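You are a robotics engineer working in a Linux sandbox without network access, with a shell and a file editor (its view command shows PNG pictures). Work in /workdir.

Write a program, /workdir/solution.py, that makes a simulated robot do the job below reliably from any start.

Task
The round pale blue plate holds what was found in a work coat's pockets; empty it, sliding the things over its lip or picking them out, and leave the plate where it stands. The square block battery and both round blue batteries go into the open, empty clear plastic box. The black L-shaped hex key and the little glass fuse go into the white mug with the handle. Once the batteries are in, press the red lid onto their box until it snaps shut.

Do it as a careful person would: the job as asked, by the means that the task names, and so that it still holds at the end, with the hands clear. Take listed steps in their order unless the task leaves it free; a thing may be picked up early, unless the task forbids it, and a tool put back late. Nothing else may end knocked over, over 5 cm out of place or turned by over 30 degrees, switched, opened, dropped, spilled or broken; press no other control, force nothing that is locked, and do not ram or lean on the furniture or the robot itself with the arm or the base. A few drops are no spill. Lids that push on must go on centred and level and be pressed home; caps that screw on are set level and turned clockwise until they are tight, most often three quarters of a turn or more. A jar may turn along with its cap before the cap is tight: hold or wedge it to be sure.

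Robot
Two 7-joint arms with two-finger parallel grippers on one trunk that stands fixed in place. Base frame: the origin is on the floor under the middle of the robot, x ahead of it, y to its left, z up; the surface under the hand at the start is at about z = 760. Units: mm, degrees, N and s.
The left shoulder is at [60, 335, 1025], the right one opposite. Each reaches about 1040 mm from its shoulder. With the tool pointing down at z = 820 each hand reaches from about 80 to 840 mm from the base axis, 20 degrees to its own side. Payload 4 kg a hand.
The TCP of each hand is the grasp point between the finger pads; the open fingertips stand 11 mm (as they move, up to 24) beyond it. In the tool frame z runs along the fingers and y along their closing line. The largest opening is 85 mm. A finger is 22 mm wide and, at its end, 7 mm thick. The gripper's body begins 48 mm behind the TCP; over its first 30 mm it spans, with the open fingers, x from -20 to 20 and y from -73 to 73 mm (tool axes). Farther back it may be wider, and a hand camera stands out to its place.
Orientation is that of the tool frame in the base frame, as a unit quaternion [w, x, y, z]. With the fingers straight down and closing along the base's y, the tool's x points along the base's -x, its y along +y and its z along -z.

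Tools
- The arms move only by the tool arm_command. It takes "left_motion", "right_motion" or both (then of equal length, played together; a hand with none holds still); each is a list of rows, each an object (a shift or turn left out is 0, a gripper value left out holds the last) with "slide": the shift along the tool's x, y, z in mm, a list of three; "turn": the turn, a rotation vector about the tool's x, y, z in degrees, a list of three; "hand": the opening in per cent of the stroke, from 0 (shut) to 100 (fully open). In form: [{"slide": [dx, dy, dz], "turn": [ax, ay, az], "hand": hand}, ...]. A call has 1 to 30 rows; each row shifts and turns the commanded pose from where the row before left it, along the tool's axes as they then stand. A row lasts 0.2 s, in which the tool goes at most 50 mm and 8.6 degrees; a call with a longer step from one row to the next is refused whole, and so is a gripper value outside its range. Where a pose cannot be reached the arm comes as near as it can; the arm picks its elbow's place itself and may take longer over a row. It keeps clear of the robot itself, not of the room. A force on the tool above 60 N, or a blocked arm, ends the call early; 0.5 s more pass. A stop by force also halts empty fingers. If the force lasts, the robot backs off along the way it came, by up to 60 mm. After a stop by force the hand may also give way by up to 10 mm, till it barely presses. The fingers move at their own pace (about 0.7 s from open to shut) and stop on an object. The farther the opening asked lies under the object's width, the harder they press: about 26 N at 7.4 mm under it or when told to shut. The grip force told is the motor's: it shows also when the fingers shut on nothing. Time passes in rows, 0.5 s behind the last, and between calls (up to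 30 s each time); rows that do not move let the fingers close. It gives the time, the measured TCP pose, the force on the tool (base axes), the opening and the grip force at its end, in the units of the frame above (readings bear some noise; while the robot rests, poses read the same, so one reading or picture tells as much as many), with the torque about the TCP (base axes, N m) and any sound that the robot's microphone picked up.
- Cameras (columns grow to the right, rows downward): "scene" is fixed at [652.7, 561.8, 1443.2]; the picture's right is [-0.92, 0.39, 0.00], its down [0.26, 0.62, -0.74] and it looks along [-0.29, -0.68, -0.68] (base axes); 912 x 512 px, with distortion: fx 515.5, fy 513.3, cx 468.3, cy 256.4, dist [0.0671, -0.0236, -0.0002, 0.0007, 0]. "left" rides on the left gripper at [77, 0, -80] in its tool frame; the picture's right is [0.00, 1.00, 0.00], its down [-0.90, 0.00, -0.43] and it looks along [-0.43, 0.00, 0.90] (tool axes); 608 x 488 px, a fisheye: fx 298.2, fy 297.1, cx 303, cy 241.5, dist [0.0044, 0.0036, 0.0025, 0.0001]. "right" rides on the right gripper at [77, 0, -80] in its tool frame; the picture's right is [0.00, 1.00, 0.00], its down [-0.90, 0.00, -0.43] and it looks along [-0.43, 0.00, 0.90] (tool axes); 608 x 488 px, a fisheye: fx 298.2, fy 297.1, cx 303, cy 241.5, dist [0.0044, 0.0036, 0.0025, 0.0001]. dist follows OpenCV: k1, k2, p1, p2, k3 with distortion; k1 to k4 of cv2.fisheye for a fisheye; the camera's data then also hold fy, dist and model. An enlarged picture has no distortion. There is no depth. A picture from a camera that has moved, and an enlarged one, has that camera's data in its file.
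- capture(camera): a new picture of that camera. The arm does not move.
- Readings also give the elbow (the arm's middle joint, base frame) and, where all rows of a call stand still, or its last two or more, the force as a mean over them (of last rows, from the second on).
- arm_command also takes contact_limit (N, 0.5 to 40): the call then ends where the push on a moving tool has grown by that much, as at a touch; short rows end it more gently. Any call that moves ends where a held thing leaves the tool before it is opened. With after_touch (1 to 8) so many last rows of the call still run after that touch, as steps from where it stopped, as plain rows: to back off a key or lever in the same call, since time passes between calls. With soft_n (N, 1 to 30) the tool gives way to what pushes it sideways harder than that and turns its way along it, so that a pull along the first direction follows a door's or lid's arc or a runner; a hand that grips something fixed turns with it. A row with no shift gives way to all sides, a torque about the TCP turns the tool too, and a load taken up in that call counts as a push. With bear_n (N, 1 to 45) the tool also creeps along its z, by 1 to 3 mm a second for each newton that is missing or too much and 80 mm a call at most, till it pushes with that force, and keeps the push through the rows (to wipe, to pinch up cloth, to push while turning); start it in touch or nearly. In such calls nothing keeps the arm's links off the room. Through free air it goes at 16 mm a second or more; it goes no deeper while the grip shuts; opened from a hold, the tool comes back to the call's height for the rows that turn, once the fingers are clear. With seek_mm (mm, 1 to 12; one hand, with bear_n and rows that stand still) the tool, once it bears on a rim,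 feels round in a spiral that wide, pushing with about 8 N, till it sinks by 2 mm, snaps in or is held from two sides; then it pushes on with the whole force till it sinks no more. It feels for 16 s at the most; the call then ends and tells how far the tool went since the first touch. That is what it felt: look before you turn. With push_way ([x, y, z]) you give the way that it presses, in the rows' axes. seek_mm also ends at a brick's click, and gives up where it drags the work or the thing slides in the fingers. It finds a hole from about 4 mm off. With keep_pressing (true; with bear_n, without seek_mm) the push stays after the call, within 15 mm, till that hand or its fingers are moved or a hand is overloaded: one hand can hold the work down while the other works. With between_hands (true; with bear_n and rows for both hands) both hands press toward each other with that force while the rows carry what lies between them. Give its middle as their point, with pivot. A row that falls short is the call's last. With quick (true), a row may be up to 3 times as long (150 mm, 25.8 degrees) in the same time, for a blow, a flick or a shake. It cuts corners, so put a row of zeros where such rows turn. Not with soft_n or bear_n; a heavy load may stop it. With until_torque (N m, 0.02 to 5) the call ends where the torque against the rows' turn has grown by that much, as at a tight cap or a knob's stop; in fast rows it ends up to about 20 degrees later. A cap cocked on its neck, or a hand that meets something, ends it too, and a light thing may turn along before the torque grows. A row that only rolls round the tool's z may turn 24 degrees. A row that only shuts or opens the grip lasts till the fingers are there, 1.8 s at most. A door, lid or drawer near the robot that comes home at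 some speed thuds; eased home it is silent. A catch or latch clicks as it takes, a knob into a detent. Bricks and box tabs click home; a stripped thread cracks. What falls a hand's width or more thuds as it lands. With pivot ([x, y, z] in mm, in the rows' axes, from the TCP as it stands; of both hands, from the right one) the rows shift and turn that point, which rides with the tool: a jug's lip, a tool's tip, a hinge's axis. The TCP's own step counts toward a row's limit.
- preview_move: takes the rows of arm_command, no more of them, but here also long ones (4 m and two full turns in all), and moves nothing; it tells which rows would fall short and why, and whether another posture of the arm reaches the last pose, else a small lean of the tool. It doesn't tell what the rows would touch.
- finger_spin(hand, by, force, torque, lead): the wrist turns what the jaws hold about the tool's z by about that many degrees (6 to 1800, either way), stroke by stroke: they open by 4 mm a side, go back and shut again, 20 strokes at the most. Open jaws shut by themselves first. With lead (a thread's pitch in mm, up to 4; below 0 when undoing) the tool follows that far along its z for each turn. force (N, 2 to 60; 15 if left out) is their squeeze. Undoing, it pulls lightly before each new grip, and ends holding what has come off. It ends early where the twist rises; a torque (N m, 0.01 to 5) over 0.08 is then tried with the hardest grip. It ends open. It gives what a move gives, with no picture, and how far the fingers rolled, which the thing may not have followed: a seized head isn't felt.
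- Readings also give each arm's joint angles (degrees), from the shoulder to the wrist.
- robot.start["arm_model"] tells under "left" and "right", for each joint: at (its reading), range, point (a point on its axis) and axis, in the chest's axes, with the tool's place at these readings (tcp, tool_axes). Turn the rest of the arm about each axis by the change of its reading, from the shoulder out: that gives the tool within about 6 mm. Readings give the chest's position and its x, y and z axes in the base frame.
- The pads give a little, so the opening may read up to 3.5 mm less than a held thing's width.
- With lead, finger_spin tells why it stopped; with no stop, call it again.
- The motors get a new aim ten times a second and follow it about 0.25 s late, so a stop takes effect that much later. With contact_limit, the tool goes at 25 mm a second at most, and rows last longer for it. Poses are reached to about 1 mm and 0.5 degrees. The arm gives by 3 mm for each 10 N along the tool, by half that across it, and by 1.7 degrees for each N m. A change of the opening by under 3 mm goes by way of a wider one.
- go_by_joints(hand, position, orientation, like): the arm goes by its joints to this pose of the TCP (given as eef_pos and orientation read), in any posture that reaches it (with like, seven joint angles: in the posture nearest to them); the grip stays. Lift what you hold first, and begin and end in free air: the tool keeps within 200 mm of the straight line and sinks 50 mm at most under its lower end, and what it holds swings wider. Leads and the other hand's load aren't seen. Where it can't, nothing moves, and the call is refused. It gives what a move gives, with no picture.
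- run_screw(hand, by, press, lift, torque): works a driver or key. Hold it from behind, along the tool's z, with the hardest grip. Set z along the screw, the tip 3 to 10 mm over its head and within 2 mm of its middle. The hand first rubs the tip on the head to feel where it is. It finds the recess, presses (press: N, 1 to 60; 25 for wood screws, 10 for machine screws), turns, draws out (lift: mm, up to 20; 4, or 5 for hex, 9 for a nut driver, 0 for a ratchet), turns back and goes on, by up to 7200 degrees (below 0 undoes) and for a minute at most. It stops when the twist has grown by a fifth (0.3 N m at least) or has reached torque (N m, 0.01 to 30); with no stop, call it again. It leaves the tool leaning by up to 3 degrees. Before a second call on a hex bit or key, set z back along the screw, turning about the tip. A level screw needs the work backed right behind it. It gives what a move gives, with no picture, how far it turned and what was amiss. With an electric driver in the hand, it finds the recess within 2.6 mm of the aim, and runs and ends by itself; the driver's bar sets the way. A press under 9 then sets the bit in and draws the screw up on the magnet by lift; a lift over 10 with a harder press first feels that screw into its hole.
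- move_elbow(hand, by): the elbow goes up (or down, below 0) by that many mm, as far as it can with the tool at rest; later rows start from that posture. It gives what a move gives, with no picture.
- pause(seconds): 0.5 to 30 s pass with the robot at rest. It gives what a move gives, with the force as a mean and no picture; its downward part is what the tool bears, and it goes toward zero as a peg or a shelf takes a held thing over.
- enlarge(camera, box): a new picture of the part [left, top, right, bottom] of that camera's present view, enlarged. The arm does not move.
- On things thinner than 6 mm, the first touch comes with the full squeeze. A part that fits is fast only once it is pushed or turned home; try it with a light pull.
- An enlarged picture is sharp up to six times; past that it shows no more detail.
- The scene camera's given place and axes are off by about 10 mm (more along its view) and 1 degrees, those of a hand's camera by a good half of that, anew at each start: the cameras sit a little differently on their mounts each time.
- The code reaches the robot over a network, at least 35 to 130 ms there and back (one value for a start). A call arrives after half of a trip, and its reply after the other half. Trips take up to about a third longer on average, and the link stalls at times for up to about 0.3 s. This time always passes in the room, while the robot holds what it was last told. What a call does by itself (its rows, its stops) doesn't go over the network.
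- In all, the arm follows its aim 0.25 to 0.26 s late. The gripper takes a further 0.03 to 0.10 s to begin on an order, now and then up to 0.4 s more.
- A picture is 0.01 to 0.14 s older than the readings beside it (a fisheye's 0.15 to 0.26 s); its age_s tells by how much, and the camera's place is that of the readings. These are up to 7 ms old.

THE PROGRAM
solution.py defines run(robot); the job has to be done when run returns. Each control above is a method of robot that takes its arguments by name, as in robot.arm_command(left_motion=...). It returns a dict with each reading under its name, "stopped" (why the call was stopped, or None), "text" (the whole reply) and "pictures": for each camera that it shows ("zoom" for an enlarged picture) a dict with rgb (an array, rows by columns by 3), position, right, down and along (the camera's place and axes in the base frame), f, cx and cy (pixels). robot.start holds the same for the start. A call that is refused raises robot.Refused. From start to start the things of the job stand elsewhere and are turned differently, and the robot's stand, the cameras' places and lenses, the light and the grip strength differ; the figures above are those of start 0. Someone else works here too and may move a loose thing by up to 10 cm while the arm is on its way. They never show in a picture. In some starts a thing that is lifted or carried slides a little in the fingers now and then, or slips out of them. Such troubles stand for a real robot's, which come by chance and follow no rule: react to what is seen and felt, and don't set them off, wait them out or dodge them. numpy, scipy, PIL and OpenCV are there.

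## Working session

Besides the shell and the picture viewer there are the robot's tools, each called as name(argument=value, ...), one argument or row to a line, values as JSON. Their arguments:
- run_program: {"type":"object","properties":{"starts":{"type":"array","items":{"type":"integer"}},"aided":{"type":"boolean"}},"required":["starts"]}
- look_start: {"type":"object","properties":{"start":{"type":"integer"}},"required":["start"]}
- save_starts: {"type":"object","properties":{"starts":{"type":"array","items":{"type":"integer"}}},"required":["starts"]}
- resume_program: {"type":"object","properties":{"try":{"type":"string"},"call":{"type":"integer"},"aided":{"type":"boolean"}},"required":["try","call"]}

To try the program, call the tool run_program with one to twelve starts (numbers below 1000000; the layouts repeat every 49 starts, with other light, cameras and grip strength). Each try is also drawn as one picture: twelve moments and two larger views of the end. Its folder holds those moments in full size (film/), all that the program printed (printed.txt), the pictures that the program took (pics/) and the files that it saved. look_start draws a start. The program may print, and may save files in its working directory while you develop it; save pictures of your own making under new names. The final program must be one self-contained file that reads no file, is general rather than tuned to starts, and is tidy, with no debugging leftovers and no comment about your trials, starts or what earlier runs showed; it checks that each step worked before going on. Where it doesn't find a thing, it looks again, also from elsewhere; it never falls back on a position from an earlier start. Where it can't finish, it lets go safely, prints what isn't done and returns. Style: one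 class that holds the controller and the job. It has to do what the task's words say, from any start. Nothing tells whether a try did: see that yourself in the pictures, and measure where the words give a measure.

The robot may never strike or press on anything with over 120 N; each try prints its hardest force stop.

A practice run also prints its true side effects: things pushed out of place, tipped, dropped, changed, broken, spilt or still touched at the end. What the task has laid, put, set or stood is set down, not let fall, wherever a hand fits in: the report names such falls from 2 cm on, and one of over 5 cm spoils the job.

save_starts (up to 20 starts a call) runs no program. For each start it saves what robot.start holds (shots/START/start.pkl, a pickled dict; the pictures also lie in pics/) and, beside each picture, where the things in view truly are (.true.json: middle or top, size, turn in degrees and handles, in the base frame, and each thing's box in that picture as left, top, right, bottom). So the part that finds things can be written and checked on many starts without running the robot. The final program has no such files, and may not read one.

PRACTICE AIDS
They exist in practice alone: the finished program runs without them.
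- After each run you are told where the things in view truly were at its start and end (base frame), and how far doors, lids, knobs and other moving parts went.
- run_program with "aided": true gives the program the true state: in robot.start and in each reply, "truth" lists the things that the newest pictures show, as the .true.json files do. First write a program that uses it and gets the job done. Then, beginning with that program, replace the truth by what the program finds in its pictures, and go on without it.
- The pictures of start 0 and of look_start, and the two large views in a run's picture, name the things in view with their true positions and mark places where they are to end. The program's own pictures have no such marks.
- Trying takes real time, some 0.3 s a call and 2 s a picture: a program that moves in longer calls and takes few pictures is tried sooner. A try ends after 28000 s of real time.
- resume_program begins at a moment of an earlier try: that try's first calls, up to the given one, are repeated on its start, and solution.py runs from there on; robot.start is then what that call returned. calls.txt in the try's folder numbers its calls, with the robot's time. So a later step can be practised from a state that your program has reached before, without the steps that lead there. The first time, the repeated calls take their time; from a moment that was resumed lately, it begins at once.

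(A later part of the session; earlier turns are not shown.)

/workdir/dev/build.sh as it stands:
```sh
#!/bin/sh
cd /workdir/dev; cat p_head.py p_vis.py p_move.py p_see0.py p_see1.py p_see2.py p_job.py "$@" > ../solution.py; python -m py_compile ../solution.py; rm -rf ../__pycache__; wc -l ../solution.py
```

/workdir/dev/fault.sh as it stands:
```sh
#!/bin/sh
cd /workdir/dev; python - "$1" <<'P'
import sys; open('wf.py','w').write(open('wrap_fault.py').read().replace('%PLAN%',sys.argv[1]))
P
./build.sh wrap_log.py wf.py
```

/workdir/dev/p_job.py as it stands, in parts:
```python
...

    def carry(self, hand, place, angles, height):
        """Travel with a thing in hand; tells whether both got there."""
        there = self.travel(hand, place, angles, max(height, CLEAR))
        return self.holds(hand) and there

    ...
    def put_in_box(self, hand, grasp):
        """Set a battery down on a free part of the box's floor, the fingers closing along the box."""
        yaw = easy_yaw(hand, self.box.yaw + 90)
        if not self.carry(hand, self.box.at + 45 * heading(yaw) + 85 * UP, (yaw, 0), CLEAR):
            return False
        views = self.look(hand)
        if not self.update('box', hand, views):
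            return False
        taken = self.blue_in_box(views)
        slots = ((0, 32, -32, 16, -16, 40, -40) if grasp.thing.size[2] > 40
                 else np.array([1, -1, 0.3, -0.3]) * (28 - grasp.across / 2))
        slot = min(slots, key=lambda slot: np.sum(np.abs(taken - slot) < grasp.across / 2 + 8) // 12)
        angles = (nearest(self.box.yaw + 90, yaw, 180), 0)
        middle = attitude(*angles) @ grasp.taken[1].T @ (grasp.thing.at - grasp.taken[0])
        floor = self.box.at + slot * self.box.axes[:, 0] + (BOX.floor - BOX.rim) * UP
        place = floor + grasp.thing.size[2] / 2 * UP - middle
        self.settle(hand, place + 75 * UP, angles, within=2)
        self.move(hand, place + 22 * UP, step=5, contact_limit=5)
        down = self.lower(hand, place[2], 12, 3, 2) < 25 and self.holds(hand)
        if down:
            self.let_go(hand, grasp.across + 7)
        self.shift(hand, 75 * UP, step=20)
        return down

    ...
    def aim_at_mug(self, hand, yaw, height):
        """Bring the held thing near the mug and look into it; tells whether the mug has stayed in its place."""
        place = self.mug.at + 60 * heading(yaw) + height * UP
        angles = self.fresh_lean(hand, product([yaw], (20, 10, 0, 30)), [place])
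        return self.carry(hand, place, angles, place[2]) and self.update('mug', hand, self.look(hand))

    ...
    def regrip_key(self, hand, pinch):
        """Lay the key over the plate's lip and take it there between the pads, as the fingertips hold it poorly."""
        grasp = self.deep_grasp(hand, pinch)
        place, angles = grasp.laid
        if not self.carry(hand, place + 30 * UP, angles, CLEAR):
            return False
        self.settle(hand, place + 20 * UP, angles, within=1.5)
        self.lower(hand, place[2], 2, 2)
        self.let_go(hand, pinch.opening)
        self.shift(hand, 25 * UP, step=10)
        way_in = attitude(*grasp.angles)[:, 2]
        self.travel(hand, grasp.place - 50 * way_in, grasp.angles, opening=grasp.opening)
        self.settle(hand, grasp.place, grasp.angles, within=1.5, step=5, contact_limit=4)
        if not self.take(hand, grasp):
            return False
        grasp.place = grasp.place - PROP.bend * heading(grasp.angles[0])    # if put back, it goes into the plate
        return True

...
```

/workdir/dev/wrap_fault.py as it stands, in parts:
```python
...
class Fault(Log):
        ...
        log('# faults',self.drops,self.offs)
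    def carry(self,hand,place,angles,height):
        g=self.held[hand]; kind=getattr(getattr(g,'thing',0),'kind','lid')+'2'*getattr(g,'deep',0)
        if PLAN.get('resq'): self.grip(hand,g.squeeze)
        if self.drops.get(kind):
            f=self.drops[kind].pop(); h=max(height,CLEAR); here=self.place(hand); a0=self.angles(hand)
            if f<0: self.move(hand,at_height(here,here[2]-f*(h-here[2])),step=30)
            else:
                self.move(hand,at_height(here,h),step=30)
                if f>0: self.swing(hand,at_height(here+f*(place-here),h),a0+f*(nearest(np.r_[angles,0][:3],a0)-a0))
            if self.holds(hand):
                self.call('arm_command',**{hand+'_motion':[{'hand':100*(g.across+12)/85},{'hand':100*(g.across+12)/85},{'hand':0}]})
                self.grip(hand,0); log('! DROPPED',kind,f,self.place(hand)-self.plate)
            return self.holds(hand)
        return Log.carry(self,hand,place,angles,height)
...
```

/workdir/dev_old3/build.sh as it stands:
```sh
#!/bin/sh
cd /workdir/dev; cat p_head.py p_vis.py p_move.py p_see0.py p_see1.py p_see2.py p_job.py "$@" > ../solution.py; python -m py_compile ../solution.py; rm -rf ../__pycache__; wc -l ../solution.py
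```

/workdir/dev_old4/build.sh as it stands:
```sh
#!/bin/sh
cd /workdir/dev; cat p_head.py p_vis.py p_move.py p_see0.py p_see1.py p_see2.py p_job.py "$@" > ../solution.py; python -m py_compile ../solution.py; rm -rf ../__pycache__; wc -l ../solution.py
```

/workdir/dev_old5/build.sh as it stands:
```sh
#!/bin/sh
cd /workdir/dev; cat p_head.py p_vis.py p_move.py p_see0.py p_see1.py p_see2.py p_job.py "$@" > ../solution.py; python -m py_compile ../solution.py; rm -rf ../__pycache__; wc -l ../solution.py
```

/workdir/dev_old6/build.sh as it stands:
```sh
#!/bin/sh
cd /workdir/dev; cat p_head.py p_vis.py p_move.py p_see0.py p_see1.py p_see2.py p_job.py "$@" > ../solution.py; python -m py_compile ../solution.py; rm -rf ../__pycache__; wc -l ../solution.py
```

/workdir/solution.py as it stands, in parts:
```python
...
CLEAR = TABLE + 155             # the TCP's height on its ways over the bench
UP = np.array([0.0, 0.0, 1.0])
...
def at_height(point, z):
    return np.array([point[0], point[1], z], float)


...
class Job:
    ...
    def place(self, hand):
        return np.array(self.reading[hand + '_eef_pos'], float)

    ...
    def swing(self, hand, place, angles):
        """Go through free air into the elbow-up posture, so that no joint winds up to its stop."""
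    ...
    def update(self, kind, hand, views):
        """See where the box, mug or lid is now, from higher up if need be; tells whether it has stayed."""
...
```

```bash
cd /workdir/dev; python - <<'E'
def sub(f,a,b,n=1):
    s=open(f).read(); assert s.count(a)==n,(f,a,s.count(a)); open(f,'w').write(s.replace(a,b))
sub('p_job.py',"return self.carry(hand, place, angles, place[2]) and self.update('mug'","return self.carry(hand, place, angles) and self.update('mug'")
sub('p_job.py',"def carry(self, hand, place, angles, height):","def carry(self, hand, place, angles, height=CLEAR):")
sub('p_job.py',"(yaw, 0), CLEAR):","(yaw, 0)):")
sub('p_job.py',"place + 30 * UP, angles, CLEAR):","place + 30 * UP, angles):")
sub('wrap_fault.py',"def carry(self,hand,place,angles,height):","def carry(self,hand,place,angles,height=CLEAR):")
sub('wrap_fault.py',"self.swing(hand,at_height(here+f*(place-here),h),","self.swing(hand,at_height(here+f*(place-here),h+f*max(0,place[2]-h)),")
E
grep -n "self.carry(" p_*.py; ./fault.sh "dict(drop=['key2'],frac=[-0.4,0,0.2,0.4,0.6,0.8],p=1,skip=['lid'])"
```

```text
p_job.py:81:            self.carry(hand, grasp.place + 40 * UP, grasp.angles, CLEAR + 50)
p_job.py:92:        if not self.carry(hand, self.box.at + 45 * heading(yaw) + 85 * UP, (yaw, 0)):
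p_job.py:123:        return self.carry(hand, place, angles) and self.update('mug', hand, self.look(hand))
p_job.py:170:        if not self.carry(hand, place + 30 * UP, angles):
p_job.py:287:        if self.take(hand, grasp) and self.carry(hand, place + 70 * UP, angles, CLEAR + 50):
p_job.py:322:        if not self.carry(hand, beside, angles, beside[2] + 5):
1410 ../solution.py
```

run_program(
  starts=[4,8,17,22,34,35],
  aided=true,
)

```text
start 4: the program ran to its end; ended at 379 s after 246 calls; force stops 0; side effects: none; picture: runs/048_start4/film.png
truly, at the start (base frame, mm): block battery middle [529.0, -3.0, 788.0], turned -90.0 degrees; food box middle [590.0, 340.0, 797.0], turned -90.0 degrees; aa battery middle [478.0, 56.0, 771.0], turned -94.0 degrees; aa battery middle [447.0, 18.0, 772.0], turned -88.0 degrees; glass fuse middle [539.0, 67.0, 767.0], turned -90.0 degrees; mug middle [405.0, -309.0, 807.0], turned 91.0 degrees; hex key middle [501.0, 30.0, 767.0], turned 0.0 degrees; cross bit middle [374.0, 292.0, 775.0], turned 10.0 degrees; precision screwdriver middle [377.0, 234.0, 772.0], turned 10.0 degrees; old toothbrush middle [398.0, 301.0, 771.0], turned -79.0 degrees; screwdriver swivel cap middle [380.0, 167.0, 769.0], turned to 0.0 degrees (shut 0.0, open 360.0); plate middle [497.0, 32.0, 774.0], turned -90.0 degrees; thin black cable middle [423.0, 150.0, 763.0]; tweezer leaf middle [440.0, 361.0, 767.0], turned to 3.2 degrees (shut 3.0, open 0.0); brown wire middle [379.0, -31.0, 762.0]; white wire middle [372.0, -38.0, 762.0]
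truly, at the end (base frame, mm): block battery middle [588.0, 378.0, 794.0], turned -1.0 degrees; food box middle [590.0, 339.0, 796.0], turned -90.0 degrees; aa battery middle [593.0, 359.0, 777.0], turned -1.0 degrees; aa battery middle [593.0, 318.0, 777.0], turned 0.0 degrees; glass fuse middle [407.0, -332.0, 770.0], turned -97.0 degrees; mug middle [405.0, -309.0, 807.0], turned 91.0 degrees; hex key middle [480.0, -90.0, 770.0], turned 106.0 degrees; charging port plate middle [397.0, 432.0, 769.0], turned -90.0 degrees; tweezer leaf middle [440.0, 361.0, 767.0], turned to 3.2 degrees (shut 3.0, open 0.0); screen flex cable middle [444.0, 428.0, 770.0], turned -90.0 degrees; old toothbrush middle [398.0, 301.0, 771.0], turned -79.0 degrees; bent tweezers middle [445.0, 369.0, 763.0], turned 41.0 degrees; cross bit middle [374.0, 292.0, 775.0], turned 10.0 degrees; speaker module middle [394.0, 447.0, 767.0], turned -90.0 degrees; board flex cable middle [443.0, 449.0, 770.0], turned -90.0 degrees; phone battery middle [445.0, 447.0, 768.0], turned -90.0 degrees
truly, parts that move: screwdriver swivel cap turns from 0 (shut) to 360 (open) degrees: 0 at the start, 0 to 0 on the way, 0 at the end; tweezer leaf turns from 3 (shut) to 0 (open) degrees: 3.2 at the start, 3.2 to 3.2 on the way, 3.2 at the end; kitchen scale tare button slides from 0 (shut) to 2 (open) mm: -0 at the start, -0 to -0 on the way, -0 at the end
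Not done: the hex key into the mug

start 8: the program ran to its end; ended at 397 s after 256 calls; force stops 0; side effects: none; picture: runs/048_start8/film.png
truly, at the start (base frame, mm): block battery middle [378.0, -103.0, 788.0], turned -90.0 degrees; food box middle [440.0, 240.0, 797.0], turned -90.0 degrees; aa battery middle [328.0, -44.0, 771.0], turned -94.0 degrees; aa battery middle [297.0, -82.0, 772.0], turned -88.0 degrees; glass fuse middle [389.0, -33.0, 767.0], turned -90.0 degrees; mug middle [367.0, -268.0, 807.0], turned 130.0 degrees; hex key middle [351.0, -70.0, 767.0], turned 0.0 degrees; lid middle [560.0, -150.0, 778.0], turned -90.0 degrees; black extension lead middle [401.0, 72.0, 765.0]; plate middle [347.0, -68.0, 774.0], turned -90.0 degrees; extension lead coupler middle [482.0, -21.0, 768.0], turned -57.0 degrees; extension lead plug middle [523.0, 11.0, 768.0], turned -51.0 degrees; alcohol dispenser middle [640.0, 90.0, 801.0], turned -90.0 degrees; brown wire middle [229.0, -131.0, 762.0]; kitchen scale tare button middle [484.0, -395.0, 779.0], slid to -0.0 (shut 0.0, open 2.0); thin black cable middle [273.0, 50.0, 763.0]
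truly, at the end (base frame, mm): block battery middle [439.0, 199.0, 794.0], turned 0.0 degrees; food box middle [440.0, 240.0, 796.0], turned -90.0 degrees; aa battery middle [444.0, 262.0, 777.0], turned 0.0 degrees; aa battery middle [443.0, 229.0, 777.0], turned 0.0 degrees; glass fuse middle [377.0, -286.0, 770.0], turned -77.0 degrees; mug middle [368.0, -268.0, 807.0], turned 130.0 degrees; hex key middle [365.0, -172.0, 762.0], turned -163.0 degrees; kitchen scale tare button middle [484.0, -395.0, 779.0], slid to -0.0 (shut 0.0, open 2.0); used cotton swab middle [409.0, 387.0, 765.0], turned -69.0 degrees; syringe middle [423.0, 427.0, 771.0], turned -4.0 degrees; battery bracket middle [339.0, 371.0, 770.0], turned -90.0 degrees; syringe plunger middle [424.0, 461.0, 774.0], slid to -0.0 (shut 0.0, open 42.0); silicone repair mat middle [368.0, 378.0, 763.0], turned -90.0 degrees; sensor ribbon middle [311.0, 403.0, 775.0]; flex bracket middle [336.0, 338.0, 770.0], turned -90.0 degrees; used cotton swab middle [370.0, 448.0, 765.0], turned 147.0 degrees
truly, parts that move: kitchen scale tare button slides from 0 (shut) to 2 (open) mm: -0 at the start, -0 to -0 on the way, -0 at the end; tweezer leaf turns from 3 (shut) to 0 (open) degrees: 3.2 at the start, 3.2 to 3.2 on the way, 3.2 at the end; screwdriver swivel cap turns from 0 (shut) to 360 (open) degrees: 0 at the start, 0 to 0 on the way, 0 at the end; syringe plunger slides from 0 (shut) to 42 (open) mm: -0 at the start, -0 to -0 on the way, -0 at the end
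Not done: the hex key into the mug

start 17: the program ran to its end; ended at 388 s after 250 calls; force stops 0; side effects: none; picture: runs/048_start17/film.png
truly, at the start (base frame, mm): block battery middle [379.0, -53.0, 788.0], turned -90.0 degrees; food box middle [440.0, 290.0, 797.0], turned -90.0 degrees; aa battery middle [328.0, 6.0, 771.0], turned -94.0 degrees; aa battery middle [297.0, -32.0, 772.0], turned -88.0 degrees; glass fuse middle [389.0, 17.0, 767.0], turned -90.0 degrees; mug middle [370.0, -236.0, 807.0], turned -91.0 degrees; hex key middle [351.0, -20.0, 767.0], turned 0.0 degrees; lid middle [560.0, -100.0, 778.0], turned -90.0 degrees; black extension lead middle [401.0, 122.0, 765.0]; plate middle [347.0, -18.0, 774.0], turned -90.0 degrees; extension lead plug middle [523.0, 61.0, 768.0], turned -51.0 degrees; extension lead coupler middle [482.0, 29.0, 768.0], turned -57.0 degrees; alcohol dispenser middle [640.0, 140.0, 801.0], turned -90.0 degrees; old toothbrush middle [248.0, 251.0, 771.0], turned -79.0 degrees; thin black cable middle [273.0, 100.0, 763.0]; tweezer leaf middle [290.0, 311.0, 767.0], turned to 3.2 degrees (shut 3.0, open 0.0)
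truly, at the end (base frame, mm): block battery middle [440.0, 249.0, 794.0], turned 0.0 degrees; food box middle [440.0, 290.0, 796.0], turned -90.0 degrees; aa battery middle [442.0, 311.0, 777.0], turned 0.0 degrees; aa battery middle [444.0, 269.0, 777.0], turned -1.0 degrees; glass fuse middle [365.0, -223.0, 770.0], turned -112.0 degrees; mug middle [370.0, -236.0, 807.0], turned -91.0 degrees; hex key middle [445.0, -93.0, 769.0], turned 140.0 degrees; kitchen scale tare button middle [484.0, -345.0, 779.0], slid to -0.0 (shut 0.0, open 2.0); flex bracket middle [336.0, 388.0, 770.0], turned -90.0 degrees; battery bracket middle [339.0, 421.0, 770.0], turned -90.0 degrees; used cotton swab middle [409.0, 437.0, 765.0], turned -69.0 degrees; silicone repair mat middle [368.0, 428.0, 763.0], turned -90.0 degrees; opened phone middle [307.0, 397.0, 767.0], turned -90.0 degrees; sensor ribbon middle [311.0, 453.0, 775.0]; screen flex cable middle [294.0, 378.0, 770.0], turned -90.0 degrees; board flex cable middle [293.0, 399.0, 770.0], turned -90.0 degrees
truly, parts that move: tweezer leaf turns from 3 (shut) to 0 (open) degrees: 3.2 at the start, 3.2 to 3.2 on the way, 3.2 at the end; kitchen scale tare button slides from 0 (shut) to 2 (open) mm: -0 at the start, -0 to -0 on the way, -0 at the end; screwdriver swivel cap turns from 0 (shut) to 360 (open) degrees: 0 at the start, 0 to 0 on the way, 0 at the end
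Not done: the hex key into the mug

start 22: the program ran to its end; ended at 644 s after 417 calls; force stops 0; side effects: none; picture: runs/048_start22/film.png
truly, at the start (base frame, mm): block battery middle [429.0, -3.0, 788.0], turned -90.0 degrees; food box middle [490.0, 340.0, 797.0], turned -90.0 degrees; aa battery middle [378.0, 56.0, 771.0], turned -94.0 degrees; aa battery middle [347.0, 18.0, 772.0], turned -88.0 degrees; glass fuse middle [439.0, 67.0, 767.0], turned -90.0 degrees; mug middle [340.0, -201.0, 807.0], turned -137.0 degrees; hex key middle [401.0, 30.0, 767.0], turned 0.0 degrees; tweezer leaf middle [340.0, 361.0, 767.0], turned to 3.2 degrees (shut 3.0, open 0.0); flex bracket middle [386.0, 438.0, 770.0], turned -90.0 degrees; bent tweezers middle [345.0, 369.0, 763.0], turned 41.0 degrees; screen flex cable middle [344.0, 428.0, 770.0], turned -90.0 degrees; old toothbrush middle [298.0, 301.0, 771.0], turned -79.0 degrees; opened phone middle [357.0, 447.0, 767.0], turned -90.0 degrees; board flex cable middle [343.0, 449.0, 770.0], turned -90.0 degrees; phone battery middle [345.0, 447.0, 768.0], turned -90.0 degrees; plate middle [397.0, 32.0, 774.0], turned -90.0 degrees
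truly, at the end (base frame, mm): block battery middle [488.0, 299.0, 794.0], turned 0.0 degrees; food box middle [490.0, 340.0, 796.0], turned -90.0 degrees; aa battery middle [493.0, 361.0, 777.0], turned 0.0 degrees; aa battery middle [495.0, 327.0, 777.0], turned 0.0 degrees; glass fuse middle [357.0, -200.0, 770.0], turned -58.0 degrees; mug middle [340.0, -201.0, 807.0], turned -136.0 degrees; hex key middle [486.0, -212.0, 774.0], turned -166.0 degrees; flex bracket middle [386.0, 438.0, 770.0], turned -90.0 degrees; screen flex cable middle [344.0, 428.0, 770.0], turned -90.0 degrees; tweezer leaf middle [340.0, 361.0, 767.0], turned to 3.2 degrees (shut 3.0, open 0.0); bent tweezers middle [345.0, 369.0, 763.0], turned 41.0 degrees; board flex cable middle [343.0, 449.0, 770.0], turned -90.0 degrees; opened phone middle [357.0, 447.0, 767.0], turned -90.0 degrees; battery bracket middle [389.0, 471.0, 770.0], turned -90.0 degrees; phone battery middle [345.0, 447.0, 768.0], turned -90.0 degrees; sensor ribbon middle [361.0, 503.0, 775.0]
truly, parts that move: tweezer leaf turns from 3 (shut) to 0 (open) degrees: 3.2 at the start, 3.2 to 3.2 on the way, 3.2 at the end; kitchen scale tare button slides from 0 (shut) to 2 (open) mm: -0 at the start, -0 to -0 on the way, -0 at the end; screwdriver swivel cap turns from 0 (shut) to 360 (open) degrees: 0 at the start, 0 to 0 on the way, 0 at the end
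Not done: the hex key into the mug

start 34: the program ran to its end; ended at 409 s after 257 calls; force stops 0; side effects: none; picture: runs/048_start34/film.png
truly, at the start (base frame, mm): block battery middle [379.0, -53.0, 788.0], turned -90.0 degrees; food box middle [440.0, 290.0, 797.0], turned -90.0 degrees; aa battery middle [328.0, 6.0, 771.0], turned -94.0 degrees; aa battery middle [297.0, -32.0, 772.0], turned -88.0 degrees; glass fuse middle [389.0, 17.0, 767.0], turned -90.0 degrees; mug middle [343.0, -254.0, 807.0], turned -167.0 degrees; hex key middle [351.0, -20.0, 767.0], turned 0.0 degrees; black extension lead middle [401.0, 122.0, 765.0]; tweezer leaf middle [290.0, 311.0, 767.0], turned to 3.2 degrees (shut 3.0, open 0.0); old toothbrush middle [248.0, 251.0, 771.0], turned -79.0 degrees; bent tweezers middle [295.0, 319.0, 763.0], turned 41.0 degrees; cross bit middle [224.0, 242.0, 775.0], turned 10.0 degrees; plate middle [347.0, -18.0, 774.0], turned -90.0 degrees; precision screwdriver middle [227.0, 184.0, 772.0], turned 10.0 degrees; extension lead plug middle [523.0, 61.0, 768.0], turned -51.0 degrees; thin black cable middle [273.0, 100.0, 763.0]
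truly, at the end (base frame, mm): block battery middle [438.0, 249.0, 794.0], turned 0.0 degrees; food box middle [440.0, 290.0, 796.0], turned -90.0 degrees; aa battery middle [444.0, 315.0, 777.0], turned 0.0 degrees; aa battery middle [443.0, 279.0, 777.0], turned 0.0 degrees; glass fuse middle [360.0, -254.0, 770.0], turned -98.0 degrees; mug middle [344.0, -254.0, 807.0], turned -167.0 degrees; hex key middle [375.0, -135.0, 771.0], turned 152.0 degrees; kitchen scale tare button middle [484.0, -345.0, 779.0], slid to -0.0 (shut 0.0, open 2.0); flex bracket middle [336.0, 388.0, 770.0], turned -90.0 degrees; used cotton swab middle [409.0, 437.0, 765.0], turned -69.0 degrees; silicone repair mat middle [368.0, 428.0, 763.0], turned -90.0 degrees; opened phone middle [307.0, 397.0, 767.0], turned -90.0 degrees; sensor ribbon middle [311.0, 453.0, 775.0]; screen flex cable middle [294.0, 378.0, 770.0], turned -90.0 degrees; board flex cable middle [293.0, 399.0, 770.0], turned -90.0 degrees; syringe middle [423.0, 477.0, 771.0], turned -4.0 degrees
truly, parts that move: tweezer leaf turns from 3 (shut) to 0 (open) degrees: 3.2 at the start, 3.2 to 3.2 on the way, 3.2 at the end; kitchen scale tare button slides from 0 (shut) to 2 (open) mm: -0 at the start, -0 to -0 on the way, -0 at the end; screwdriver swivel cap turns from 0 (shut) to 360 (open) degrees: 0 at the start, 0 to 0 on the way, 0 at the end
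Not done: the hex key into the mug

start 35: the program ran to its end; ended at 425 s after 286 calls; force stops 0; side effects: none; picture: runs/048_start35/film.png
truly, at the start (base frame, mm): block battery middle [429.0, -53.0, 788.0], turned -90.0 degrees; food box middle [490.0, 290.0, 797.0], turned -90.0 degrees; aa battery middle [378.0, 6.0, 771.0], turned -94.0 degrees; aa battery middle [347.0, -32.0, 772.0], turned -88.0 degrees; glass fuse middle [439.0, 17.0, 767.0], turned -90.0 degrees; mug middle [348.0, -214.0, 807.0], turned -100.0 degrees; hex key middle [401.0, -20.0, 767.0], turned 0.0 degrees; plate middle [397.0, -18.0, 774.0], turned -90.0 degrees; lid middle [610.0, -100.0, 778.0], turned -90.0 degrees; extension lead coupler middle [532.0, 29.0, 768.0], turned -57.0 degrees; brown wire middle [279.0, -81.0, 762.0]; white wire middle [272.0, -88.0, 762.0]; red wire tangle middle [258.0, -82.0, 762.0], turned -89.0 degrees; extension lead plug middle [573.0, 61.0, 768.0], turned -51.0 degrees; kitchen scale tare button middle [534.0, -345.0, 779.0], slid to -0.0 (shut 0.0, open 2.0); old toothbrush middle [298.0, 251.0, 771.0], turned -79.0 degrees
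truly, at the end (base frame, mm): block battery middle [488.0, 251.0, 794.0], turned 0.0 degrees; food box middle [490.0, 289.0, 796.0], turned -90.0 degrees; aa battery middle [493.0, 311.0, 777.0], turned -1.0 degrees; aa battery middle [491.0, 269.0, 777.0], turned 0.0 degrees; glass fuse middle [345.0, -207.0, 770.0], turned -100.0 degrees; mug middle [348.0, -214.0, 807.0], turned -100.0 degrees; hex key middle [339.0, -199.0, 811.0], turned 47.0 degrees; flex bracket middle [386.0, 388.0, 770.0], turned -90.0 degrees; screen flex cable middle [344.0, 378.0, 770.0], turned -90.0 degrees; board flex cable middle [343.0, 399.0, 770.0], turned -90.0 degrees; sensor ribbon middle [361.0, 453.0, 775.0]; opened phone middle [357.0, 397.0, 767.0], turned -90.0 degrees; phone battery middle [345.0, 397.0, 768.0], turned -90.0 degrees; silicone repair mat middle [418.0, 428.0, 763.0], turned -90.0 degrees; used cotton swab middle [459.0, 437.0, 765.0], turned -69.0 degrees; tweezer leaf middle [340.0, 311.0, 767.0], turned to 3.2 degrees (shut 3.0, open 0.0)
truly, parts that move: kitchen scale tare button slides from 0 (shut) to 2 (open) mm: -0 at the start, -0 to -0 on the way, -0 at the end; tweezer leaf turns from 3 (shut) to 0 (open) degrees: 3.2 at the start, 3.2 to 3.2 on the way, 3.2 at the end; screwdriver swivel cap turns from 0 (shut) to 360 (open) degrees: 0 at the start, 0 to 0 on the way, 0 at the end
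Done.
```

```bash
cd /workdir; dev/build.sh; grep '^!\|^# deep' runs/048_*/log.txt | cut -c10-190
```

```text
1291 ../solution.py
start17/log.txt:# deep [116.4 -67.2  53.8] (-30, 25) [-30.2  -1.9  -0.3] cost -1.0
start17/log.txt:! DROPPED key2 0.0 [117.8 -65.7 154.4]
start17/log.txt:! lost key [464.8 -84.6 914.4] 0.0 ['carry', 'aim_at_mug']
start17/log.txt:! put_key_in_mug False
start17/log.txt:! arrived key False {'box': 1580, 'mug': np.int64(190)}
start17/log.txt:! locate key 40 8
start22/log.txt:# deep [  67.2 -116.4   53.8] (-60, 25) [-59.9  -1.9  -0.5] cost -2.5
start22/log.txt:! DROPPED key2 0.6 [ -11.9 -213.2  194.7]
start22/log.txt:! lost key [ 386.2 -180.7  954.7] 0.2 ['carry', 'aim_at_mug']
start22/log.txt:! put_key_in_mug False
start22/log.txt:! arrived key False {'box': 1500, 'mug': np.int64(125)}
start22/log.txt:! locate key 40 4 [  87.5 -230.4    2.5] (95.0, 36.0, 5.0) 191 score 0.37 cost 0.4 clash -0.0 pitch -20 err [-3.6  1.6] -3.2 tilt 14 z [759.0, 789.0]
start22/log.txt:! again 44_pick_r
start22/log.txt:! pick False
start22/log.txt:! locate key 45 4 [  87.5 -230.6    2.5] (95.0, 36.0, 5.0) 191 score 0.36 cost 0.4 clash -0.0 pitch -20 err [-3.6  1.8] -3.3 tilt 14 z [759.0, 789.0]
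start22/log.txt:! again 49_pick_r
start22/log.txt:! pick False
start22/log.txt:! locate key 50 4 [  86.5 -230.7    2.5] (95.0, 36.0, 5.0) 191 score 0.39 cost 0.7 clash -0.0 pitch -20 err [-2.6  1.6] -3.4 tilt 14 z [759.0, 789.0]
start22/log.txt:! again 54_pick_r
start22/log.txt:! pick False
start22/log.txt:! locate key 55 4 [  86.5 -229.9    2.5] (95.0, 36.0, 5.0) 192 score 0.36 cost 4.4 clash -0.0 pitch -20 err [-2.7  0.9] -2.4 tilt 14 z [759.0, 789.0]
start22/log.txt:! again 59_pick_r
start22/log.txt:! pick False
start22/log.txt:! locate key 60 4 [  87.5 -230.4    2.5] (95.0, 36.0, 5.0) 191 score 0.37 cost 4.7 clash -0.0 pitch -20 err [-3.6  1.5] -2.9 tilt 14 z [759.0, 789.0]
start22/log.txt:! again 64_pick_r
start22/log.txt:! pick False
start22/log.txt:! locate key 65 4 [  86.3 -229.9    2.5] (95.0, 36.0, 5.0) 192 score 0.40 cost 8.4 clash -0.0 pitch -20 err [-2.5  0.9] -1.9 tilt 14 z [759.0, 789.0]
start22/log.txt:! again 69_pick_r
start22/log.txt:! pick False
start34/log.txt:# deep [ 95.  -95.   53.8] (-45, 25) [-45.1  -2.   -0.1] cost -1.8
start34/log.txt:! DROPPED key2 0.2 [  74.6 -134.4  167.2]
start34/log.txt:! lost key [ 422.4 -153.2  927.2] 0.2 ['carry', 'aim_at_mug']
start34/log.txt:! put_key_in_mug False
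start34/log.txt:! arrived key False {'box': 1452, 'mug': np.int64(160)}
start34/log.txt:! locate key 40 8
start35/log.txt:# deep [ 95.  -95.   53.8] (-45, 25) [-45.1  -2.    0.2] cost -1.8
start35/log.txt:! DROPPED key2 -0.4 [ 94.8 -95.1 106.3]
start35/log.txt:! lost key [ 491.9 -114.   866.3] 0.0 ['carry', 'aim_at_mug']
start35/log.txt:! put_key_in_mug False
start35/log.txt:! arrived key False {'box': 1624, 'mug': np.int64(163)}
start35/log.txt:! locate key 40 4 [ 94.7 -90.1   2.5] (95.0, 36.0, 5.0) 90 score 0.35 cost 0.1 clash -0.0 pitch 20 err [-1.3  4.7] 4.0 tilt 35 z [745.0, 797.0]
start35/log.txt:# deep [ 95.  -95.   53.8] (-45, 25) [-45.   -2.3  -0.2] cost -1.8
start4/log.txt:# deep [  35.6 -132.9   50.9] (-75, 35) [-75.   -2.1   0.1] cost -2.8
start4/log.txt:! DROPPED key2 0.0 [  35.7 -134.3  155.5]
start4/log.txt:! lost key [ 532.4 -101.9  915.5] 0.0 ['carry', 'aim_at_mug']
start4/log.txt:! put_key_in_mug False
start4/log.txt:! arrived key False {'box': 1480, 'mug': np.int64(263)}
start4/log.txt:! locate key 40 8
start8/log.txt:# deep [116.4 -67.2  53.8] (-30, 25) [-29.8  -2.   -0. ] cost -1.0
start8/log.txt:! DROPPED key2 0.4 [  73.8 -149.4  181.1]
start8/log.txt:! lost key [ 421.1 -217.7  941.1] 0.0 ['carry', 'aim_at_mug']
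start8/log.txt:! put_key_in_mug False
start8/log.txt:! arrived key False {'box': 1444, 'mug': np.int64(151)}
start8/log.txt:! locate key 40 8
```

```bash
cd /workdir; ls; ls dev; wc -l solution.py
```

```text
dev
dev_old1
dev_old2
dev_old3
dev_old4
dev_old5
dev_old6
pics
runs
shots
solution.py
start0
view
__pycache__
base.py
base2.py
build.sh
built.py
cal0.py
cal1.py
data.py
e1.py
e10.py
e11.py
e12.py
e13.py
e14.py
e15.py
e16.py
e2.py
e3.py
e4.py
e5.py
e6.py
e7.py
e8.py
e9.py
fault.sh
k1.py
k2.py
k3.py
k4.py
k5.py
kin.py
mont.py
off.py
p_head.py
p_job.py
p_move.py
p_see0.py
p_see1.py
p_see2.py
p_vis.py
par.txt
s1.py
s2.py
t1.py
t10.py
t11.py
t12.py
t13.py
t14.py
t15.py
t16.py
t17.py
t2.py
t3.py
t4.py
t5.py
t6.py
t7.py
t8.py
t9.py
tile.py
wf.py
wrap_aided.py
wrap_fault.py
wrap_log.py
wrap_res.py
wrap_site.py
wrap_turn.py
1291 solution.py
```

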